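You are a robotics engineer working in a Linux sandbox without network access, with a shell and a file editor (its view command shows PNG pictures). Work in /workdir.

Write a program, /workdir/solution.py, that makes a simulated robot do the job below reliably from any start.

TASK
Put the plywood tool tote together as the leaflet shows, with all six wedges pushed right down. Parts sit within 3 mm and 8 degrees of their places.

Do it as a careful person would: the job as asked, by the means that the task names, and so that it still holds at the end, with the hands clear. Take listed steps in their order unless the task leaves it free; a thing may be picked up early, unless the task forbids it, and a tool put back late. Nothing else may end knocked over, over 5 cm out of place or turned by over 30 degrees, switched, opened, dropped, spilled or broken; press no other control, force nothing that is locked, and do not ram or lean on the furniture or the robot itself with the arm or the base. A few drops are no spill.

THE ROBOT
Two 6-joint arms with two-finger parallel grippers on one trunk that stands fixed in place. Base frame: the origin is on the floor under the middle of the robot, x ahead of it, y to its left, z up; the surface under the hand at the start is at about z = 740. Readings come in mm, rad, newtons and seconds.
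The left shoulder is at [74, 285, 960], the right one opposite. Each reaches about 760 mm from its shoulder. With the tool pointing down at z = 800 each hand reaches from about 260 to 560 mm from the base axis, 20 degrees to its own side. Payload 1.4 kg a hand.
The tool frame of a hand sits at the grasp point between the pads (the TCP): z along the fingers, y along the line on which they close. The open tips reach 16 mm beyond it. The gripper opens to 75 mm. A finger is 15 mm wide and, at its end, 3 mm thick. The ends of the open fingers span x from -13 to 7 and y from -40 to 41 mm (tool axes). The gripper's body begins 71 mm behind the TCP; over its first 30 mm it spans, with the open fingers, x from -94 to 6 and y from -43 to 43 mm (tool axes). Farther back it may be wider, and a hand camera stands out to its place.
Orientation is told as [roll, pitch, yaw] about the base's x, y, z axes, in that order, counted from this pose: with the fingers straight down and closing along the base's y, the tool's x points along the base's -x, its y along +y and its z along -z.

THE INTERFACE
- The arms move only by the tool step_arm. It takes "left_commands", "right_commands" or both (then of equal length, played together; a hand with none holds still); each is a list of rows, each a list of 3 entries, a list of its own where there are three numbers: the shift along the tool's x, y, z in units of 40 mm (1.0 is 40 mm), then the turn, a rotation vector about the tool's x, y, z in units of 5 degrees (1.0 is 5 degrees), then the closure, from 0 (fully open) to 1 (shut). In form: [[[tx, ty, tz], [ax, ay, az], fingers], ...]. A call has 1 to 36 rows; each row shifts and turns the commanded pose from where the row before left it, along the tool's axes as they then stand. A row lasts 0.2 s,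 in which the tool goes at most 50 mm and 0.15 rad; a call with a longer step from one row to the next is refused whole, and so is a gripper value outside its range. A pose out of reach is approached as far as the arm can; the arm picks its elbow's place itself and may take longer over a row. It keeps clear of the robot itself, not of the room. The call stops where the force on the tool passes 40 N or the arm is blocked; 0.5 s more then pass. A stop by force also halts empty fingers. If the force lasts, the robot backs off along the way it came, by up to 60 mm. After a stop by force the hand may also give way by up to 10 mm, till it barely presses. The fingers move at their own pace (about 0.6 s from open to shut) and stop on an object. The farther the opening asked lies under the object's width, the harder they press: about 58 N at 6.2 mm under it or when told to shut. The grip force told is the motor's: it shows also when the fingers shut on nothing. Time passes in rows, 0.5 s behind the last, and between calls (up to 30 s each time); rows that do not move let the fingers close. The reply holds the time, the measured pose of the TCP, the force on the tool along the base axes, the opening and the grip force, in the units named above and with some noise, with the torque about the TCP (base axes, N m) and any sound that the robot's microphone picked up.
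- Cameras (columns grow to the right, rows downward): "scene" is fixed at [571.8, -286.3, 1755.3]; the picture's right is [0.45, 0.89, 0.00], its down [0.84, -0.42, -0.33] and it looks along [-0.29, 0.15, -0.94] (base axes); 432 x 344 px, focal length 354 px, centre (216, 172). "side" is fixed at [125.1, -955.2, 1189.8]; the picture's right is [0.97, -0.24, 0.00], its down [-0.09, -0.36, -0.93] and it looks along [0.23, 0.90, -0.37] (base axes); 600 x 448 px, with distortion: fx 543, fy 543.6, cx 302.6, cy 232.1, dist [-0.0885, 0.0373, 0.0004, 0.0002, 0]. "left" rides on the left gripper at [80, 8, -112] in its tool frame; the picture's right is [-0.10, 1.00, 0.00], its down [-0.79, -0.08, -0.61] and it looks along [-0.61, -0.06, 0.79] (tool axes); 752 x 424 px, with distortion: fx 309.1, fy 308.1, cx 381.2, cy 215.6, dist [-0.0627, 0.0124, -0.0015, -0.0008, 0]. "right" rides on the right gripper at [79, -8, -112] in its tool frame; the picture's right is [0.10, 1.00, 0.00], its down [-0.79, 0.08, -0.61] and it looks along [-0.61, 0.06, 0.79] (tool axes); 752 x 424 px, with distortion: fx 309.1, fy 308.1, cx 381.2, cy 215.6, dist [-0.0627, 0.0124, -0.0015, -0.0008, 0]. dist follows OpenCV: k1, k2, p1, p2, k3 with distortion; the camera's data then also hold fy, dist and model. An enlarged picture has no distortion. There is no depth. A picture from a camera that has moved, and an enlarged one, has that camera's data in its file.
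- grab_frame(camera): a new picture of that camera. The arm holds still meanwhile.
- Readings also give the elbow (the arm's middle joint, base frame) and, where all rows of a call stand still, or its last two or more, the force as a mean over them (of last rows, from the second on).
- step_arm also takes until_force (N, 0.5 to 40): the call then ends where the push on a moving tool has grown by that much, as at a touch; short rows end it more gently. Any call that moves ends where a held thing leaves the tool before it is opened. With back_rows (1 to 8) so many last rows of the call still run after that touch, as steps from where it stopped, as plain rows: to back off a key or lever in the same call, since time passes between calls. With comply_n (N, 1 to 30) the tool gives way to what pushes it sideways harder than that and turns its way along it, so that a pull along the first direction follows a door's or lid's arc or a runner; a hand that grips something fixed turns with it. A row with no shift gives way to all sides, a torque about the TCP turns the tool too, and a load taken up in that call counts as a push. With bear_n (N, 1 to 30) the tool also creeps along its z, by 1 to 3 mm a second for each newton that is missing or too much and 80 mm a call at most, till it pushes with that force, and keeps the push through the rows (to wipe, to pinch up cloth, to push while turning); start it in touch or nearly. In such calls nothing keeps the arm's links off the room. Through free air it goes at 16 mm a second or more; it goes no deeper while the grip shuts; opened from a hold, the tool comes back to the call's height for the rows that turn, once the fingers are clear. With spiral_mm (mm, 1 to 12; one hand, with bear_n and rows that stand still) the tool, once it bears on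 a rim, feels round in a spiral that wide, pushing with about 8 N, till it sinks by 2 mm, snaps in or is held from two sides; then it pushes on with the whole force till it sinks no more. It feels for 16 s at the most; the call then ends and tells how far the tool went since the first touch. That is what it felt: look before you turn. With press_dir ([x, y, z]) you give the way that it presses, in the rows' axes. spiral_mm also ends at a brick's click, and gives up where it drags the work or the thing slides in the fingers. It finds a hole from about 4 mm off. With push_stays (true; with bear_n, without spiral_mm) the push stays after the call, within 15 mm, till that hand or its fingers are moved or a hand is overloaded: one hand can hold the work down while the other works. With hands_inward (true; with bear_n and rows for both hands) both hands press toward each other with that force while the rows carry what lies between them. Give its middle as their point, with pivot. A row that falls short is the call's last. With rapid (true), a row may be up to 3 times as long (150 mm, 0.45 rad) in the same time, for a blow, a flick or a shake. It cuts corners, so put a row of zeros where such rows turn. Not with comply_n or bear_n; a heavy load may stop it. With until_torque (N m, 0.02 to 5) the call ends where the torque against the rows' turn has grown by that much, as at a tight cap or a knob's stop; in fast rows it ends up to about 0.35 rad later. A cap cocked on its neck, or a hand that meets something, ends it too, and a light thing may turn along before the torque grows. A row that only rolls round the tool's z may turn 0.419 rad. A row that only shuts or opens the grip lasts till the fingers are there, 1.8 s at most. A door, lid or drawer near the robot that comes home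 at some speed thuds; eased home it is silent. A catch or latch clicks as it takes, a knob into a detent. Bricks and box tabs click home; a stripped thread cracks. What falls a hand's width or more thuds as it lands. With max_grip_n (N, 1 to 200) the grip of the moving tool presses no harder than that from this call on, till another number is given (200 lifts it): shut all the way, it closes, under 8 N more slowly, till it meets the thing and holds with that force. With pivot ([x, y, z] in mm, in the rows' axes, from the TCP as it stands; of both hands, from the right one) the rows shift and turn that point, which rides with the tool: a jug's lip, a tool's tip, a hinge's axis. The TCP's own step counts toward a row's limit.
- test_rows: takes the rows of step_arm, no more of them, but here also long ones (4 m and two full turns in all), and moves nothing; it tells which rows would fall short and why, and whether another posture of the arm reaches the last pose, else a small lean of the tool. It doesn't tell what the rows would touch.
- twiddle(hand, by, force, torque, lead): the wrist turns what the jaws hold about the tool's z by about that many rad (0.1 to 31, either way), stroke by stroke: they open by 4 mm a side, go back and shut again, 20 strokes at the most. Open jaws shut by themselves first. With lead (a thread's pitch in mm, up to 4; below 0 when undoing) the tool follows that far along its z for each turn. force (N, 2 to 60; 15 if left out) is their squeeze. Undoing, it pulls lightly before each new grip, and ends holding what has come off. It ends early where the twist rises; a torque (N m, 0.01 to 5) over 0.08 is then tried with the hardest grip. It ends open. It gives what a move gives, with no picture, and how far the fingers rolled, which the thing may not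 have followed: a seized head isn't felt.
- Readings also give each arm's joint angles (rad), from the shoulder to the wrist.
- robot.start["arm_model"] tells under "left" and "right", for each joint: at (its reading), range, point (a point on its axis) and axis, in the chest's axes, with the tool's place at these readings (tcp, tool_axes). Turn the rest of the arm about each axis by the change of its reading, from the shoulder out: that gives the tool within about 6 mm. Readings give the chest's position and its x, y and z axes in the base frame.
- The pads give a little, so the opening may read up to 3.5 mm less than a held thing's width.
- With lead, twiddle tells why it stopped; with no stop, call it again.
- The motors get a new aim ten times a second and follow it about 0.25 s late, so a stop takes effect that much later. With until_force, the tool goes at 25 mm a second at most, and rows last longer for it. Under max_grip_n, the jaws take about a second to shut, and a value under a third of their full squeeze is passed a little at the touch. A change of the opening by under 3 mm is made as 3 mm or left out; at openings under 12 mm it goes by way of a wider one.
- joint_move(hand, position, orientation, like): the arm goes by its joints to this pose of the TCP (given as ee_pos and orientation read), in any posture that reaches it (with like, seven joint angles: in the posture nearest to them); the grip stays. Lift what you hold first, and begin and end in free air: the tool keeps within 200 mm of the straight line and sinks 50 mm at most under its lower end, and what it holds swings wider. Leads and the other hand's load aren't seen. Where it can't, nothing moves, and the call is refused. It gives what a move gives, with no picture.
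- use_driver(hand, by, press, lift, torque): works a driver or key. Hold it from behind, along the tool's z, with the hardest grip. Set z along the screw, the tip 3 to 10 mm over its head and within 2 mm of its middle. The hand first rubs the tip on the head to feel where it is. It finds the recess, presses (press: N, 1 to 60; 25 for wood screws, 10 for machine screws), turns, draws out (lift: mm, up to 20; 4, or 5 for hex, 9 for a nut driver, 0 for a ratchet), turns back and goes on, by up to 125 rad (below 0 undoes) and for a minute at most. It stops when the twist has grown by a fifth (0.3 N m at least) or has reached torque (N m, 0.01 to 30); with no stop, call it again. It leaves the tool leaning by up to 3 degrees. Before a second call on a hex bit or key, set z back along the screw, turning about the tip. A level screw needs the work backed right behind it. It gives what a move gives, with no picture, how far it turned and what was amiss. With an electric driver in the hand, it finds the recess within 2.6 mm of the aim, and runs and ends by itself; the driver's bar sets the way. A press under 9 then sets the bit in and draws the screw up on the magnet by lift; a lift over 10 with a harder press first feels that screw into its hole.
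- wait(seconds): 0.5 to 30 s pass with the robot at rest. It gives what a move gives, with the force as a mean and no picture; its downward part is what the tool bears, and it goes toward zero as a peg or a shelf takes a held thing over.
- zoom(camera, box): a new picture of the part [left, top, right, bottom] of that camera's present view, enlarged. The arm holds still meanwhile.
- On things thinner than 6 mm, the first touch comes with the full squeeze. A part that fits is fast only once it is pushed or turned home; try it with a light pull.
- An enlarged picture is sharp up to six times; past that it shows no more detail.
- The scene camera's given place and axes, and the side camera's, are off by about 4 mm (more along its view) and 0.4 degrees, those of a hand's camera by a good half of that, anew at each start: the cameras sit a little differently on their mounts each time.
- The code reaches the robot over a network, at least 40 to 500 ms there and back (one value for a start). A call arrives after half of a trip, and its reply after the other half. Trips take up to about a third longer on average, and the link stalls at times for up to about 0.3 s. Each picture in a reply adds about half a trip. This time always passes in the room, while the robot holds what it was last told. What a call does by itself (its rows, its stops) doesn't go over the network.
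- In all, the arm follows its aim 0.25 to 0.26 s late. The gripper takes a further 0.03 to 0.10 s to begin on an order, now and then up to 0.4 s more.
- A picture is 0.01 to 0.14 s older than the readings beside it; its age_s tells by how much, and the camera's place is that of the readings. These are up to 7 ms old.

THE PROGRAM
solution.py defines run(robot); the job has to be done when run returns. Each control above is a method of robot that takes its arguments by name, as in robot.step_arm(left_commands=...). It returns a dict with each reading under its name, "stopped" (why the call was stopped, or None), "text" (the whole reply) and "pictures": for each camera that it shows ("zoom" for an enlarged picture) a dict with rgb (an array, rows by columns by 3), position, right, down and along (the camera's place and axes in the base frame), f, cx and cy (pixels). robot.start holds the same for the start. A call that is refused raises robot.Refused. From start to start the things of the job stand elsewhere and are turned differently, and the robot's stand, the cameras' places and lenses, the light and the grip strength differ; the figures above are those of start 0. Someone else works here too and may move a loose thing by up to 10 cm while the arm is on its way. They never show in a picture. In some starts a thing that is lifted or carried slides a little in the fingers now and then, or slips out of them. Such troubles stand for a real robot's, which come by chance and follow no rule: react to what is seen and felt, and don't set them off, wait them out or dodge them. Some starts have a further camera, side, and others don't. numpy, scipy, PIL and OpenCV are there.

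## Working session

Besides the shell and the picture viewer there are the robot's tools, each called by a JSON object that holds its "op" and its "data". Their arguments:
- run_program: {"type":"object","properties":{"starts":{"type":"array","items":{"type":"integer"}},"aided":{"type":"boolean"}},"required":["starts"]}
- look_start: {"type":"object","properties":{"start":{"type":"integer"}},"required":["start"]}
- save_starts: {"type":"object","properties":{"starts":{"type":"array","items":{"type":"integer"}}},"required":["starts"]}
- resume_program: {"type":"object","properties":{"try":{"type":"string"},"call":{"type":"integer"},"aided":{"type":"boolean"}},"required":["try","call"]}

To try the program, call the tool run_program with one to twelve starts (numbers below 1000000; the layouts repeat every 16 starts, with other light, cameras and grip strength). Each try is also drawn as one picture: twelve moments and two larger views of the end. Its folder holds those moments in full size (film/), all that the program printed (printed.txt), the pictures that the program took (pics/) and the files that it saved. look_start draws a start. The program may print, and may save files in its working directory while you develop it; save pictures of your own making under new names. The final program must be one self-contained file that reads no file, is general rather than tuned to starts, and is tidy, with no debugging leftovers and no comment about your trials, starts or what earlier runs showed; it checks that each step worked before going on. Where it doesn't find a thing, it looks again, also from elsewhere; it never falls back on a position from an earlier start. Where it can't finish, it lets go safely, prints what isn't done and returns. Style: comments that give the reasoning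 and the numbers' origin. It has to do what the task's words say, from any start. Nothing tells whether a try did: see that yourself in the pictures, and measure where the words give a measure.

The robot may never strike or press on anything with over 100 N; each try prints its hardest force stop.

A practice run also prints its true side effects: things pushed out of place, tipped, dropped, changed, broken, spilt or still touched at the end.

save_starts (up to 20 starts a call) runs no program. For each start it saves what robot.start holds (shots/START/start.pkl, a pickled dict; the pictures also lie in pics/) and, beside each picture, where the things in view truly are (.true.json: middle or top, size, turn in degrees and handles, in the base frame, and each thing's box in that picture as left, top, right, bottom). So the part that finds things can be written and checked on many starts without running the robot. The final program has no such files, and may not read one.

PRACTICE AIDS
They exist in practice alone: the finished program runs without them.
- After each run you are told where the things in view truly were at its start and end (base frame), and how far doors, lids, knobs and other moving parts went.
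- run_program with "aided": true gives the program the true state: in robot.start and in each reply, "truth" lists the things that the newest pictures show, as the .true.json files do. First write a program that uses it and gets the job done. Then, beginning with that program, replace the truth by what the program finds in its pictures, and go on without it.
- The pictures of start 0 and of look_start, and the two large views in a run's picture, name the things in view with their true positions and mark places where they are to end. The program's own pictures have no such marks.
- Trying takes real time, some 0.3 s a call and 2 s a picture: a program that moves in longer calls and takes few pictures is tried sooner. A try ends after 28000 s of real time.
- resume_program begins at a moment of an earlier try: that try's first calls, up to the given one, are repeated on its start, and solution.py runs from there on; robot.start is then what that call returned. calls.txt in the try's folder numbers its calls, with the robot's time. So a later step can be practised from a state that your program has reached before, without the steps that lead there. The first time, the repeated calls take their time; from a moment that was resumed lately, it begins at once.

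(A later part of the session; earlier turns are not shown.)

```bash
cd /workdir; cat src/g_bench.py; sed -n 234,248p src/i_plan.py
```

```text
# ---------------------------------------------------------------------------
# The bench: what is known to be on it, looking at it, and moving over it
# ---------------------------------------------------------------------------

# What the joints' clearances leave a built-in part: mm along and degrees about its own axes.
PLAY = {END: ((0.5, 0.5, 0), (0.3, 0, 0.3)), SIDE: ((0.5, 0.6, 0.2), (0.7, 0, 0.3)), DIVIDER: ((0.6, 0.6, 0.2), (0.7, 0, 0.4)),
        BAR: ((1.0, 0.6, 0.4), (0, 0, 0.3)), WEDGE: ((0.4, 0.3, 0.3), (0, 0, 0))}


def clearance(centres, radii, bodies, most=30.0, table=True):
    """The room, up to most, between each ball (poses, balls) and the table or any of the bodies."""
    points, radii = centres.reshape(-1, 3), np.tile(radii, len(centres))
    room = np.minimum(points[:, 2] - TABLE - radii, most) if table else np.full(len(points), float(most))
    low, high = points.min(0) - most - radii.max(), points.max(0) + most + radii.max()
    for body in bodies:
        T, shape = body.T, body.shape
        middle = apply(T, shape.middle)
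        if norm(middle - np.clip(middle, low, high)) < shape.radius:
            local = apply(inv(T), points)
            near = np.maximum(shape.low - local, local - shape.high).max(1) - radii < most
            if near.any():
                room[near] = np.minimum(room[near], shape.distance(local[near]) - radii[near])
    return room.reshape(centres.shape[:2])


def travel_time(a, b):
    """A rough measure, in rad, of the way between angles."""
    return (np.abs(a - b) * (1.5, 1.5, 1.2, 1, 1, 1)).max(-1)


class Bench:
    def __init__(self, robot):
        start = robot.start
        self.robot = robot
        self.arms = left, right = Arm(robot, "left"), Arm(robot, "right")
        left.other, right.other = right, left
        self.scene = Body("scene", None, camera_pose(start["pictures"]["scene"]))
        self.lenses = {name: lens_of(start["pictures"][name]) for name in ("scene", "left", "right")}
        self.trunk = Body("trunk", TRUNK, pose(start["chest position"]), margin=5)
        for camera in (self.scene, left.camera, right.camera):
            camera.tan = usual_tan(Picture(start["pictures"][camera.name], camera))
        self.things = []
        self.walls = []         # what the arms keep behind at either side of the table
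        self.table_top = None   # the least and the greatest x and y at which the table surely is
        self.steps = []         # the seats of each step of the leaflet
        self.waiting = None     # a part that has been put down only to be taken in another grip
        self.missing = []       # parts that have gone astray, each where it was last known
        self.doubted = set()    # things that a picture has not shown in their place
        self.random = np.random.default_rng(0)

    # Looking

    def group(self, root):
        return [thing for thing in self.things if thing.rides_on(root)]

    def hiders(self):
        return self.things + [self.trunk] + self.arms[0].bodies + self.arms[1].bodies

    def zoom_box(self, camera, points, margin):
        """The part of the camera's picture that holds the points with margin mm around them."""
        whole = Picture(self.lenses[camera.name], camera)
        pixels, depth = whole.project(np.atleast_2d(points))
        low, high = pixels.min(0), pixels.max(0)
        share = ((high - low + 2 * margin * whole.f / max(depth.min(), 50)) / whole.size).max()
        half = np.clip(share, 1 / 6, 1) * whole.size / 2        # a picture is sharp up to six times
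        middle = np.clip((low + high) / 2, half, whole.size - half)
        return np.r_[middle - half, middle + half].round()

    def picture(self, camera, points=None, margin=30):
        if points is None:
            return Picture(self.robot.grab_frame(camera=camera.name)["pictures"][camera.name], camera)
        box = self.zoom_box(camera, points, margin).astype(int).tolist()
        return Picture(self.robot.zoom(camera=camera.name, box=box)["pictures"]["zoom"], camera)

    def imagined(self, camera, points=None, margin=30):
        lens = self.lenses[camera.name]
        if points is not None:
            box = self.zoom_box(camera, points, margin)
            times = lens["size"][0] / (box[2] - box[0])
            lens = {"f": lens["f"] * times, "cx": (lens["cx"] - box[0]) * times, "cy": (lens["cy"] - box[1]) * times,
                    "size": lens["size"]}
        return Picture(lens, camera)

    def in_view(self, pictures):
        return [thing for thing in self.things if thing.shape is not LEAFLET and any(
            p.within(*p.project(apply(thing.T, thing.shape.outline))).sum() > 3 for p in pictures)]

    def count_seen(self, picture, body):
        """How many of the body's edge points the picture should show."""
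        return len(Fit([picture], [body], self.hiders(), {}, 0)._points(picture)[0])

    def freedoms(self, pictures, shown, free):
        """Besides the free bodies, the hands are loose, the tote's parts have their play, and
        the things on the table are a little loose even where nothing has moved them."""
        bases = {t: on_table(1.5, 0.75) if np.abs(t.T[2, :3]).max() > 1 - 1e-9 else loose(1.5, 1.0)       # the latter leans on something
                 for t in self.things if t.parent is None and any(s.rides_on(t) for s in shown)}
        bases.update({t: loose(*PLAY[t.shape], t.T) for t in shown if t.home is not None})
        bases.update({a.hand: a.looseness() for a in self.arms if a.held in shown or any(p.camera is a.camera for p in pictures)})
        return {**bases, **free}

    def fit(self, pictures, free=None, tries=2):
        """Puts the hands, the free bodies and all else in view where the pictures show them."""
        shown, free = self.in_view(pictures), free or {}
        if not shown:
            raise Trouble("nothing known is in view")
        for part in shown:
            if part.home is not None and part not in free:
                part.local = part.home
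        bases = self.freedoms(pictures, shown, free)
        fit = Fit(pictures, shown, self.hiders(), bases, tries)
        pushed = {root: self.pushed_to(fit, root) for root in bases if root in self.things and root.parent is None}
        if any(T is not None for T in pushed.values()):
            fit.undo()
            for root, T in pushed.items():
                root.T = root.T if T is None else T
            fit = Fit(pictures, shown, self.hiders(), bases, tries)
        for arm in self.arms:
            if arm.hand in bases:
                span = fit.spans[fit.free.index(arm.hand)]
                arm.learn(bases[arm.hand], fit.z[span], fit.spread[span, span])
        if fit.agrees(shown, 100, 0.65):        # a fit that is good as a whole also shows what has gone from its place
            self.doubted |= {t for t in shown if fit.seen(t)[0] >= 25 and fit.seen(t)[1] < 0.35}
            self.doubted -= {t for t in shown if fit.agrees([t], 25, 0.6)}
        return fit

    def pushed_to(self, fit, root):
        """Where a thing is, if the fit found few of its edges and clearly more are found up to 30 mm away.
        A few edges, or far ones, also fit in wrong places, so the new place has to be fixed to about a mm."""
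        group = [thing for thing in fit.shown if thing.rides_on(root)]
        count, share = fit.seen(*group)
        if count < 25 or share > 0.7:
            return None
        wider = Fit(fit.pictures, group, self.hiders(), {root: on_table(11, 25 if root.shape is WEDGE else 4)}, 4)
        T = root.T
        wider.undo()
        sure = np.prod(wider.seen(*group)) > count * share + 15 and np.diag(wider.spread)[:2].max() < 0.11 ** 2
        return T if sure and wider.agrees(group, 25, max(share + 0.15, 0.62)) else None

    # Moving

    def obstacles(self, arm, but=(), other=True):
        bodies = [t for t in self.things if t is not arm.held and t not in but] + [self.trunk] + self.walls
        return bodies + arm.other.bodies if other else [b for b in bodies if b is not arm.other.held]

    def room(self, arm, q, bodies, table=True):
        """The least room round the arm and what it holds, at each of the angles q."""
        return clearance(*arm.balls(q, arm.opening), bodies, table=table).min(1)

    def raised(self, arm, q, height):
        """Angles that have the hand so much higher, drawn in as far as that needs."""
        T = forward(q, arm.foot)[0]
        inward = unit((arm.foot - T[:3, 3]) * (1, 1, 0))
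        tried = inverse(np.array([shifted(T, height * Z + back * inward) for back in range(0, 200, 20)]), arm.foot)
        good = spare(tried) > min(spare(q), 5 * DEG) - DEG
        return tried[good.argmax()] if good.any() else q

    def escape(self, arm, q, bodies):
        """Steps of a few mm out of a tight place, each the best of many for room and height, till 45 mm are free."""
        def merit(qs):
            room = clearance(*arm.balls(qs, arm.opening), bodies, 50).min(1)
            return room + 0.25 * forward(qs, arm.foot)[0][:, 2, 3], room

        steps = [q]
        while len(steps) < 25 and merit(steps[-1][None])[1][0] < 45:
            tried = steps[-1] + self.random.uniform(-1, 1, (120, 6)) * np.array([1, 1, 1.5, 2, 2, 3]) * DEG
            tried = np.vstack([steps[-1], tried[spare(tried) > min(spare(steps[-1]), 3 * DEG)]])
            steps.append(tried[merit(tried)[0].argmax()])
        return steps

    def room_below(self, arm, q, bodies, share=1.0):
        """The room round the held part at each of the angles q, were it to slide by that share of the grip's depth."""
        points = carried(arm.true_pose(q) @ arm.held.local, arm.held.shape.outline[::2])
        points = np.hstack([points - k * share * min(arm.grasp["depth"], 85) * Z for k in (0.5, 1)])
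        return clearance(points, np.zeros(points.shape[1]), bodies).min(1)

    def is_clear(self, arm, corners, bodies, sag=0.0):
        """Whether the way through the corners keeps 20 mm clear, or gains room from where it begins and ends. Except
        while it is lifted or lowered there, a held part also has to stay clear if it slides by the share sag."""
        path = np.vstack([corners[0]] + [np.linspace(a, b, int(travel_time(a, b) / (2.5 * DEG)) + 2)[1:]
                                         for a, b in zip(corners, corners[1:])])
        gone = np.r_[0, np.cumsum(travel_time(path[1:], path[:-1]))]
        if arm.held:        # if it slips out, it is to fall onto the table
            places = (forward(path, arm.foot)[0] @ arm.held.local)[:, :2] @ (*arm.held.shape.middle, 1)
            if places[:, 0].min() < min(places[0, 0], places[-1, 0], self.table_top[0, 0] + 70) - 15:
                return False
            between = np.minimum(norm(places - places[0], axis=1), norm(places - places[-1], axis=1)) > 25
            if sag and between.any() and self.room_below(arm, path[between], bodies, sag).min() < 3:
                return False
        room = self.room(arm, path, bodies)
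        return (room >= np.minimum(np.minimum(room[0] + 60 * gone, room[-1] + 60 * (gone[-1] - gone)), 20) - 1).all()

    def route(self, arm, goal, bodies):
        """Corners of a free way by the joints, or None. The straight way is tried first, then ever
        higher ones; then the same from outside the tight places at either end, and with detours."""
        for sag, tight in [(1, False), (0.5, False)] * bool(arm.held) + [(0, False), (0, True)]:
            if self.is_clear(arm, [arm.q, goal], bodies, sag):
                return [goal]
            out, back = (self.escape(arm, q, bodies) if tight else [q] for q in (arm.q, goal))
            ways = [[out[-1], self.raised(arm, out[-1], a), self.raised(arm, back[-1], b), back[-1]]
                    for a, b in itertools.product((0, 50, 110, 190), repeat=2)]
            detours = [way[:2] + [(way[1] + way[2]) / 2 + self.random.normal(0, (0.35, 0.4, 0.3, 0.4, 0.4, 0.5))] + way[2:]
                       for way in ways * 12 * tight]
            for options in (ways, [way for way in detours if spare(way[2]) > 0.1]):
                for way in sorted(options, key=lambda w: travel_time(np.array(w[1:]), np.array(w[:-1])).sum()):
                    if self.is_clear(arm, way, bodies, sag):
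                        say("      route sag", sag, tight)
                        return out[1:] + way[1:-1] + back[::-1]
        return None

    def go_by(self, arm, corners):
        if not corners:
            raise Trouble(f"the {arm.side} arm has no free way")
        bodies = self.obstacles(arm)
        must(arm.follow(corners, lambda qs: np.minimum(
            self.room(arm, qs, bodies), 15 + self.room_below(arm, qs, bodies).clip(0) if arm.held else np.inf)))

    def travel(self, arm, goal, unseen=()):
        """Takes the arm to the angles, after sending the other away if that is in the way."""
        bodies = self.obstacles(arm) + list(unseen)
        corners = self.room(arm, goal, arm.other.bodies, table=False)[0] > 20 and self.route(arm, goal, bodies)
        if not corners and not arm.other.busy:
            self.park(arm.other)
            corners = self.route(arm, goal, bodies)
        self.go_by(arm, corners)

    def park(self, arm, swing=15):
        """Draws the arm in with the fingers down, 280 mm over the table, swung so far to its own side."""
        goal = np.array([arm.sign * swing, -20, 105, 85, 0, 0]) * DEG
        if arm.held:        # with a load it stays over the table, as far to that side as it can
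            options = DEG * np.array([(arm.sign * a, -20 + 15 * k, 105 - 11 * k, 85 - 13 * k, 0, 0)
                                      for a in range(60, -31, -10) for k in range(5)])
            places = (forward(options, arm.foot)[0] @ arm.held.local @ (*arm.held.shape.middle, 1))[:, :2]
            able = ((places > self.table_top[0] + 70) & (places < self.table_top[1] - 70)).all(1)
            able &= self.room(arm, options, self.obstacles(arm)) > 25
            goal = options[able.argmax()] if able.any() else arm.q
        if travel_time(arm.q, goal) > 4 * DEG:
            self.go_by(arm, self.route(arm, goal, self.obstacles(arm)))

    def viewpoints(self, arm, point, near, far, lowest):
        """Angles at which the hand's camera has the point in the free part of its picture."""
        count = 6000
        low, high = (-np.pi, lowest * DEG, -np.pi, -20 * DEG, -22 * DEG), (np.pi, np.pi / 2, np.pi, 0, 22 * DEG)
        azimuth, height, spin, tip, pan = self.random.uniform(low, high, (count, 5)).T
        toward = Rotation.from_euler("ZYZ", np.c_[azimuth, np.pi / 2 + height, spin])
        T = np.tile(np.eye(4), (count, 1, 1))
        T[:, :3, :3] = (toward * Rotation.from_euler("XY", np.c_[tip, pan])).as_matrix()
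        T[:, :3, 3] = point - toward.apply(Z) * self.random.uniform(near, far, (count, 1))
        q = arm.reach(T @ inv(arm.camera.local))
        return q[spare(q) > 10 * DEG]

    def best_of(self, arm, options, is_free, cost, count=30):
        """Of the first options that are free, taken by their nearness, the one whose cost
        is least while the arm is imagined there."""
        way = travel_time(options, arm.q)
        order = np.argsort(way + self.random.uniform(0, 1.5, len(way)))
        best, rated = (np.inf, None), 0
        for chunk in np.array_split(order[:1200], 40):
            for k in chunk[is_free(options[chunk])] if len(chunk) and rated < count else []:
                arm.show(options[k])
                best = min(best, (cost() + 0.15 * way[k], k), key=lambda b: b[0])
                rated += 1
        arm.show(arm.q, arm.aim - arm.q)
        return None if best[1] is None else options[best[1]]

    def go_and_see(self, arm, points, near, far, lowest=45, unknown=0):
        """Brings the hand's camera to where it sees most of the points. Things not found yet may be so high."""
        def missed():
            view = self.imagined(arm.camera)
            seen = view.within(*view.project(points), 15) & unhidden(arm.camera.T[:3, 3], points, self.hiders())
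            return 4 * (1 - seen.mean())

        if arm.opening < 75 and not arm.held:
            arm.set_opening(75)
        unseen = [Body("", Shape([box(150, 900, -700, 700, TABLE - 50, TABLE + unknown)]))] if unknown else []
        bodies = self.obstacles(arm, other=arm.other.busy) + unseen
        q = self.best_of(arm, self.viewpoints(arm, points.mean(0), near, far, lowest),
                         lambda qs: self.room(arm, qs, bodies) > 25, missed, 60)
        if q is None:
            raise Trouble(f"the {arm.side} camera can't get a view")
        self.travel(arm, q, unseen)
        return self.picture(arm.camera)


        """For each part and seat that one grip can join: cost, arm, grasp, and the way into the seat."""
        plans, grasps = {}, GRASPS[seats[0].shape] if seats else None
        takings = [np.array([self.rate_taking(arm, part, grasps, allow) + self.shunning(arm, part.T @ grasps["come"]) for part in parts])
                   + grasps["cost"] for arm in self.arms] if parts and seats else []
        for seat in seats:
            for way in seat.ways():
                for arm, taking in zip(self.arms, takings):
                    # Grasps that can't better any plan so far are not rated.
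                    best = np.array([plans.get((part, seat), (np.inf,))[0] for part in parts])
                    able = (taking + way.cost + 0.5 < np.minimum(best, best.min() + 3)[:, None]).any(0)
                    if able.any():
                        costs = (taking[:, able] + self.rate_seating(arm, parts[0], way, grasps[able], allow) +
                                 self.shunning(arm, way.at() @ grasps["T"][able]))
                        for part, row, least in zip(parts, costs, best):
                            if row.min() < least:
```

```bash
cd /workdir; cat src/e_arm.py
```

```text
# ---------------------------------------------------------------------------
# The robot's own shape, in tool axes, measured in pictures of it
# ---------------------------------------------------------------------------

FINGERTIP = 16.0        # beyond the TCP
# Sections of a finger: z, x of the flat side, x of the web's edge, inner and outer y.
FINGER_CUTS = np.array([(16, 5.1, -6.6, 0, 3.1), (-11, 5.5, -30.9, 1, 7.9), (-50, 6.4, -62.6, 3, 23.2)])


def finger_shape(sign):
    rings = [box(web, flat, sign * inner, sign * outer, z, z) for z, flat, web, inner, outer in FINGER_CUTS]
    base = box(-96, 7, sign * 3, sign * 24, -66, -50)
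    shape = Shape([np.vstack(rings[:2]), np.vstack(rings[1:]), base], 3, least=4)
    # Only the long edges near the tip are sharp enough to be fitted.
    e = shape.edge
    shape.edge = e[(np.abs(e[:, 5]) > 0.3) & (e[:, 2] > np.where(e[:, 0] > 0, -50, -30))]
    return shape


def finger_points():
    """Points on both faces of the finger on the +y side, 8 mm apart at most so that no ply slips between."""
    back = np.array([-16, -9, -2, 4, 11, 20, 30, 41, 48, 53, 63])
    webs = np.array([-7, -13, -19, -25, -32, -40, -50, -63, -78, -96, -96])
    points = []
    for z, web in zip(-back, webs):
        flat, inner, outer = (np.interp(-z, -FINGER_CUTS[:, 0], FINGER_CUTS[:, i]) for i in (1, 3, 4))
        points += [(x, y, z) for x in np.linspace(web, flat, int((flat - web) / 8) + 2) for y in (inner, outer)]
    return np.array(points)


FINGERS = [finger_shape(1), finger_shape(-1)]
FINGER_POINTS = finger_points()
PALM = Shape([box(-96, 8, -45, 45, -88, -63), box(-73, -15, -27, 27, -195, -88)])
STALK = Shape([box(-15, 72, -10, 10, -126, -116), box(71, 102, -19, 19, -137, -105)])
# Rails, motor, stalk and camera as balls: x, y, z, radius.
PALM_BALLS = np.array([(x, y, -76, 13) for x in np.linspace(-85, -4, 6) for y in np.linspace(-33, 33, 5)] +
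                      [(-44, 0, z, 31) for z in (-105, -130, -155, -180)] + [(-84, 0, -95, 16)] +
                      [(x, 0, -121, 11) for x in (-5, 15, 35, 55)] + [(87, y, -121, 18) for y in (-8, 8)])


def hand_balls(opening, count):
    """Centres (count, m, 3) and radii (m) of a hand's balls in tool axes; the fingers' are points."""
    finger = FINGER_POINTS + np.broadcast_to(opening, count)[:, None, None] * Y / 2
    centres = np.concatenate([finger, finger * (1, -1, 1), np.tile(PALM_BALLS[:, :3], (count, 1, 1))], 1)
    return centres, np.r_[np.zeros(2 * len(FINGER_POINTS)), PALM_BALLS[:, 3]]


# Upper arm, forearm and wrist, each with x along it from its first joint and y along that joint's axis.
LINKS = [Shape([box(-45, 305, -42, 42, -38, 38)]), Shape([box(0, 285, -38, 38, -35, 50)]),
         Shape([box(0, 107, -34, 34, -30, 97)])]
# The beam that carries the arms, with their two mounts and the post of the head.
TRUNK = Shape([box(-80, 165, -432, 432, -165, -110), box(-80, -10, -35, 35, -110, 600),
               box(10, 115, 245, 355, -110, 0), box(10, 115, -355, -245, -110, 0)])


# ---------------------------------------------------------------------------
# An arm: where its hand truly is, and how it is moved
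# ---------------------------------------------------------------------------

STIFFNESS = np.array([80, 80, 80, 10, 10, 10.0])        # N m/rad, from pressing on the table
# Shaking the aim by a little more than each joint's friction lag keeps the joints
# from sticking. The signs make neighbouring joints cancel at the TCP.
SHAKE = np.array([0.55, 1.5, -1.0, 1.2, -1.2, 1.1]) * DEG
LEAD = np.array([0.1, 0.2, 0.3, 0.1, 0.1, 0.1]) * DEG       # what a shaken joint still trails by as it goes
SHIFT_TURN = np.r_[1, 1, 1, DEG, DEG, DEG]
# The error between read and true pose: usual value and spread of each group of six
# numbers, from fitting the hand cameras' poses in many postures.
ERRORS = np.array([
    (np.r_[0, 0, 0, 0, -0.8, 0] * SHIFT_TURN, np.r_[5, 4, 2.5, 0.3, 0.4, 0.4] * SHIFT_TURN),    # the arm's foot
    (np.zeros(6), np.r_[0.5, 0.6, 0.8, 1.3, 2, 2.7] * DEG),                                     # joint zeros
    (np.r_[0.15, 0.04, 0.03, 0.4, 0.6, 0.35] * DEG, np.r_[0.1, 0.02, 0.02, 0.15, 0.25, 0.2] * DEG),     # give per N m
    (np.r_[0.14, 0, 0, 0.06, 0.04, 0.04] * DEG, np.r_[0.06, 0.01, 0.01, 0.03, 0.04, 0.04] * DEG),       # play
    (np.zeros(6), np.r_[0.7, 0.7, 1, 0.25, 0.25, 0.25] * SHIFT_TURN),                           # the hand on the wrist
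    (np.zeros(6), np.r_[0.6, 0.6, 0.6, 0.13, 0.13, 0.13] * SHIFT_TURN)])                        # the rest, near here
HERE = slice(30, 36)


def holding_torques(q):
    """What the motors need to carry the arm (N m); the masses are estimates."""
    T, points, axes = forward(q, np.zeros(3))
    places = np.stack([points[..., 1:3, :].mean(-2), points[..., 2:4, :].mean(-2), points[..., 4, :],
                       T[..., :3, :] @ (-44, 0, -105, 1)], -2)
    masses = np.array([1.2, 1.0, 0.5, 0.9]) * (np.array([1, 2, 3, 5]) >= np.arange(6)[:, None])
    moments = masses @ places - masses.sum(1)[:, None] * points
    return 9.81e-3 * (cross(moments, Z) * axes).sum(-1)


def link_frames(q, foot):
    """Frames of the three LINKS: (..., 3, 4, 4)."""
    _, points, axes = forward(q, foot)
    x = points[..., 2:5, :] - points[..., 1:4, :]
    x /= norm(x, axis=-1, keepdims=True)
    y = axes[..., 1:4, :]
    T = np.zeros(x.shape[:-1] + (4, 4))
    T[..., :3, :] = np.stack([x, y, cross(x, y), points[..., 1:4, :]], -1)
    T[..., 3, 3] = 1
    return T


def camera_pose(data):
    u, _, v = np.linalg.svd(np.array([data["right"], data["down"], data["along"]]).T)
    return pose(data["position"], u @ v)


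def eased(count):
    """count steps from 0 to 1 that begin and end at half pace."""
    pace = np.ones(count)
    pace[[0, -1]] = 0.5
    return np.cumsum(pace) / pace.sum()


class Arm:
    def __init__(self, robot, side):
        start = robot.start
        self.robot, self.side, self.other = robot, side, None
        self.sign = 1 if side == "left" else -1
        self.foot = np.array(start["chest position"]) + np.array(start["arm_model"][side]["point"][0]) * (1, 1, 0)
        self.error, self.doubt = ERRORS[:, 0].flatten(), np.diag(ERRORS[:, 1].flatten() ** 2)
        self.hand = Body(side + " hand", PALM, margin=2)
        self.camera = Body(side, None, inv(self.read_pose(start)) @ camera_pose(start["pictures"][side]), self.hand)
        self.fingers = [Body("finger", shape, parent=self.hand, margin=1) for shape in FINGERS]
        self.stalk = Body("stalk", STALK, parent=self.hand, margin=3)
        self.links = [Body("link", shape, margin=8) for shape in LINKS]
        self.bodies = [self.hand, self.stalk] + self.fingers + self.links
        self.q = self.aim = inverse(self.read_pose(start), self.foot)
        self.bias = np.zeros(6)     # what the aim has to lie beyond the angles wanted
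        self.push = np.zeros(6)     # and what it lies farther still, to press on something
        self.opening, self.held, self.grasp = 75.0, None, None
        self.lie = None             # the held part's pose in the hand when that was last surely known
        self.goal, self.tries = None, 0     # the seat that the held part is meant for, and how often that was tried
        self.way_out = None         # in a tight place, the pose to which the hand can go straight back
        self.failures = []          # poses at which a move has failed
        self.busy = False           # holding something down, or about to set a part in
        self.note(start)
        # The open fingers, always in view, show how the camera sits on the hand.
        fingers = [Body("finger", finger.shape, finger.T) for finger in self.fingers]
        fit = Fit([Picture(start["pictures"][side], self.camera)], fingers, fingers, {self.camera: loose(2.3, 0.23)})
        if not fit.agrees(fingers, 60, 0.6):
            fit.undo()

    def read_pose(self, reply):
        R = Rotation.from_euler("xyz", reply[self.side + "_orientation"]).as_matrix()
        return pose(reply[self.side + "_ee_pos"], R @ TOOL_DOWN)

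    def note(self, reply):
        """Takes in new readings. What pictures told about the error just here fades with the way gone."""
        q = inverse(self.read_pose(reply), self.foot)
        gone = np.abs(q - self.q).max()
        if gone > 0.15 * DEG:
            kept = 0.85 * np.exp(-gone / (25 * DEG))
            self.error[HERE] *= kept
            self.doubt[HERE] *= kept
            self.doubt[:, HERE] *= kept
            self.doubt[HERE, HERE] += (1 - kept ** 2) * np.diag(ERRORS[5, 1] ** 2)
        self.q, self.gap, self.joints = q, reply[self.side + "_finger_gap"], list(reply[self.side + "_joint angles"])
        for finger, sign in zip(self.fingers, (1, -1)):
            finger.local = pose(Y * sign * self.gap / 2)
        self.show(q, self.aim - q)
        if self.held and self.held.shape is BAR:
            self.follow_roll()

    def holds_by_edges(self):
        return self.held.shape is BAR and self.grasp["width"] > 21

    def follow_roll(self):
        """A bar that is held by two opposite edges may roll onto a pair of faces at any time; the gap tells which."""
        if 12 < self.gap < self.grasp["width"] - 2:
            self.grasp["width"], axis = (20, Y) if self.gap > 17.5 else (16, Z)
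            closing = self.lie[1, :3]
            turn = pose(R=rot(X * np.arcsin(cross(closing, axis * np.sign(closing @ axis))[0])))
            self.grasp["T"], self.lie = turn @ self.grasp["T"], self.lie @ inv(turn)
            if self.held:
                self.held.local = self.lie

    def show(self, q, strain=0):
        """Puts the arm's bodies where they are at these readings."""
        self.hand.T = self.true_pose(q, strain)
        for link, T in zip(self.links, link_frames(q + self.error[6:12], self.foot)):
            link.T = T

    def _model(self, q, strain):
        base, zeros, give, play, wrist, here = self.error.reshape(6, 6)
        torque = STIFFNESS * strain + holding_torques(q)
        slack = np.tanh(torque / (STIFFNESS * 0.25 * DEG))      # play is taken up within a quarter degree of strain
        q = q + zeros - give * torque - play * slack
        T = twisted(np.eye(4), base, self.foot) @ forward(q, self.foot)[0] @ pose(wrist[:3], rot(wrist[3:]))
        T[..., :3, :3] = rot(here[3:]) @ T[..., :3, :3]
        T[..., :3, 3] += here[:3]
        return T, q, torque, slack

    def true_pose(self, q, strain=0):
        return self._model(q, strain)[0]

    def _slopes(self):
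        """How the hand's twist depends on the error's numbers."""
        T, q, torque, slack = self._model(self.q, self.aim - self.q)
        J = jacobian(q, self.foot)
        return np.hstack([loose(1, 1 / DEG, None, self.foot - T[:3, 3]), J, -J * torque, -J * slack,
                          loose(1, 1 / DEG, T), np.eye(6)])

    def looseness(self):
        H = self._slopes()
        return np.linalg.cholesky(H @ self.doubt @ H.T)

    def learn(self, basis, z, spread):
        """A Kalman step: a fit has found the hand at basis @ z from where it was thought to be."""
        gain = self.doubt @ self._slopes().T @ inv(basis).T
        self.error = self.error + gain @ z
        self.doubt = self.doubt - gain @ (np.eye(6) - spread) @ gain.T
        self.show(self.q, self.aim - self.q)

    def reach(self, T, rounds=1, nearest=False):
        """The readings at which the hand truly is at the poses T."""
        q = inverse(T, self.foot, True) - self.error[6:12]
        for left in range(rounds)[::-1]:
            q = inverse(T @ inv(self.true_pose(q, self.bias)) @ forward(q, self.foot)[0], self.foot, nearest or left)
        return q

    def angles(self, T):
        """The readings for one pose; where a joint is at its end, 5 mm and 3 degrees off it will do."""
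        q = np.clip(self.reach(T, 3, True), LOWEST - DEG, HIGHEST + DEG)
        miss = difference(self.true_pose(q, self.bias), T)
        if norm(miss[:3]) > 5 or norm(miss[3:]) > 3 * DEG:
            raise Trouble(f"the {self.side} hand can't reach {T[:3, 3].round()}")
        return q

    def run(self, path):
        """Plays aims, one a row. Returns why it was stopped, or None."""
        poses = [forward(self.aim, self.foot)[0]]
        for a, b in zip([self.aim] + list(path), path):
            step = difference(forward(b, self.foot)[0], poses[-1])
            count = int(max(norm(step[:3]) / 45, norm(step[3:]) / 0.135)) + 1     # a tenth under a row's limits
            poses += list(forward(a + np.outer(np.arange(1, count + 1) / count, b - a), self.foot)[0])
        steps = [inv(a) @ b for a, b in zip(poses, poses[1:])]
        rows = [[(s[:3, 3] / 40).tolist(), (rotvec(s) / (5 * DEG)).tolist(), 1 - self.opening / 75] for s in steps]
        for first in range(0, len(rows), 36):
            reply = self.robot.step_arm(**{self.side + "_commands": rows[first:first + 36]})
            self.aim = inverse(poses[min(first + 36, len(rows))], self.foot)
            self.note(reply)
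            self.other.note(reply)
            if reply["stopped"] or "out of reach" in reply["text"]:
                self.reset_aim()
                return reply["stopped"] or f"the {self.side} hand has fallen short of its aim"
        return None

    def reset_aim(self):
        """After a stop or a row that fell short the aim is unknown; a move by the joints to where the hand is sets it anew."""
        self.aim, self.bias, self.push = self.q, np.zeros(6), np.zeros(6)
        T = forward(self.q, self.foot)[0]
        orientation = Rotation.from_matrix(T[:3, :3] @ TOOL_DOWN).as_euler("xyz")
        try:
            self.note(self.robot.joint_move(hand=self.side, position=T[:3, 3].tolist(), orientation=orientation.tolist(), like=self.joints))
        except self.robot.Refused:
            pass

    def follow(self, corners, room):
        """Moves by the joints through the corners. The arm trails by over a row and so cuts
        them; that is why it goes more slowly where room(angles) is scarce."""
        if not self.held and self.gap > self.opening + 5:       # the robot keeps off its body with the fingers as a call finds them
            self.run([self.aim])
        if self.is_astray():
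            self.reset_aim()
        corners = np.array([self.q] + list(corners))
        fine = np.vstack([corners[:1]] + [np.linspace(a, b, 9)[1:] for a, b in zip(corners, corners[1:])])
        poses = forward(fine, self.foot)[0]
        steps = np.array([difference(b, a) for a, b in zip(poses, poses[1:])])
        rows = np.maximum(norm(steps[:, :3], axis=1) / 40, norm(steps[:, 3:], axis=1) / 0.125)
        rows = np.r_[0, np.cumsum(rows / np.clip(room((fine[1:] + fine[:-1]) / 2) / 30, 0.3, 1))]
        self.bias = self.bias * np.exp(-rows[-1] / 15)
        at = eased(int(rows[-1]) + 2) * rows[-1]
        path = np.stack([np.interp(at, rows, column) for column in fine.T], 1)
        stopped = self.run([q + self.allowance(q) for q in path])
        if stopped or not self.is_astray():
            return stopped
        self.reset_aim()
        miss = difference(poses[-1], forward(self.q, self.foot)[0])
        if norm(miss[:3]) > 25 or norm(miss[3:]) > 8 * DEG:
            return f"the {self.side} hand hasn't got to its aim"
        return self.run([path[-1] + self.allowance(path[-1])])

    def is_astray(self):
        """In free air friction holds a joint back by under 2 degrees. A row that the robot bends round
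        its own body is not always reported, but all later rows then start from another pose."""
        return np.abs(self.aim - self.q - self.allowance(self.q)).max() > 2.2 * DEG

    def allowance(self, q):
        """What the aim has to lie beyond the angles q for the soft joints to get there with their load."""
        if not self.held:
            return self.bias
        lever = forward(q, self.foot)[0][:3, :3] @ apply(self.held.local, self.held.shape.middle)
        return self.bias + self.yielding(q, WEIGHTS[self.held.shape] * Z, lever)

    def yielding(self, q, force, lever):
        """How far the joints give under a force that acts at lever from the TCP."""
        return jacobian(q, self.foot).T @ np.r_[force, cross(lever, force)] / 1000 / STIFFNESS

    def line(self, T, pace=20.0, shake=0.0, calm=0, force=np.zeros(3), point=None):
        """Moves straight to the true pose T at pace mm a row, shaking the aim by a share of SHAKE;
        calm more rows let the shaking die down there. It then presses at the point with force (N)."""
        start = self.hand.T
        way = difference(T, start)
        count = int(max(norm(way[:3]), 300 * norm(way[3:])) / pace) + 1
        path = [self.angles(twisted(start, way * share)) for share in eased(count)]
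        path = np.array(path + path[-1:] * (calm + bool(shake)))
        push = self.yielding(path[-1], force, FINGERTIP * T[:3, 2] if point is None else point - T[:3, 3])
        J = jacobian(path[-1], self.foot)
        # The soft wrist needs an aim far beyond the touch; at 120 mm or 20 degrees the robot calls it blocked.
        push /= max(1, norm(J[:3] @ push) / 85, norm(J[3:] @ push) / (14 * DEG))
        swings = np.r_[np.full(count, shake), np.linspace(shake, 0.2 * shake, calm), [0] * bool(shake)]
        swings *= (-1) ** np.arange(len(path))
        rising = np.minimum(np.arange(1, len(path) + 1) / min(max(count, 4), len(path)), 1)
        pushes, self.push = self.push + np.outer(rising, push - self.push), push
        lead = np.outer(np.arange(len(path)) < count, LEAD * np.tanh((path[-1] - self.q) / (0.4 * DEG)))
        return self.run(path + self.allowance(path[-1]) + np.outer(swings, SHAKE) + lead + pushes)

    def stir(self, axis, radius):
        """Takes the aim twice round a circle about the axis, as one feels for an opening."""
        rows = np.arange(1, 21)
        size = np.minimum(np.minimum(rows, rows[-1] - rows) / 3, 1)
        spoke = radius * unit(cross(axis, X + Z))       # neither an upright nor a level axis lies along this
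        circle = [np.r_[rot(axis * row * np.pi / 4) @ spoke, 0, 0, 0] for row in rows]
        swings = np.linalg.solve(jacobian(self.q, self.foot), np.transpose(circle)).T + np.outer((-1) ** rows, SHAKE)
        return self.run(self.aim + size[:, None] * swings)

    def settle(self, T, miss, tries=3):
        """Comes to rest at T, again and again till miss() is under 1."""
        for _ in range(tries):
            stopped = self.line(T, 10, 1.0, 6)
            if stopped:
                return stopped
            if miss() < 1:
                break
            if norm(self.hand.T[:3, 3] - T[:3, 3]) > 12:        # twice what friction and load explain
                return "the hand has met something"
            # What is left is part load and part chance, so only a share of it goes into the bias.
            self.bias = np.clip(self.bias + 0.7 * (self.angles(T) - self.q), -1.5 * DEG, 1.5 * DEG)
        return None

    def relax(self):
        """Takes the strain out, so that nothing springs when the fingers open."""
        self.push = np.zeros(6)
        return self.run([(self.aim + self.q) / 2, self.q + self.allowance(self.q)])

    def set_opening(self, opening):
        self.opening = opening
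        return self.run([self.aim])

    def has_hold(self):
        return -3.8 < self.gap - self.grasp["width"] < 2        # the pads give by up to 3.5 mm

    def balls(self, q, opening, load=True):
        """The arm at angles q (n, 6) as balls: centres (n, m, 3) and radii (m)."""
        T, q = self._model(np.atleast_2d(q), 0)[:2]
        local, radii = hand_balls(opening, len(q))
        if load and self.held:
            outline = apply(self.held.local, self.held.shape.outline)
            local = np.concatenate([local, np.tile(outline, (len(q), 1, 1))], 1)
            radii = np.r_[radii, np.zeros(len(outline))]
        _, joints, axes = forward(q, self.foot + self.error[:3])
        along = np.linspace(0.2, 1, 5)[:, None]
        links = [joints[:, None, 1] + (0.5 + along / 2) * (joints[:, None, 2] - joints[:, None, 1]),
                 joints[:, None, 2] + along * (joints[:, None, 3] - joints[:, None, 2]),
                 joints[:, None, 4] + 62 * axes[:, None, 4]]
        return np.concatenate([carried(T, local)] + links, 1), np.r_[radii, np.full(11, 45.0)]
```

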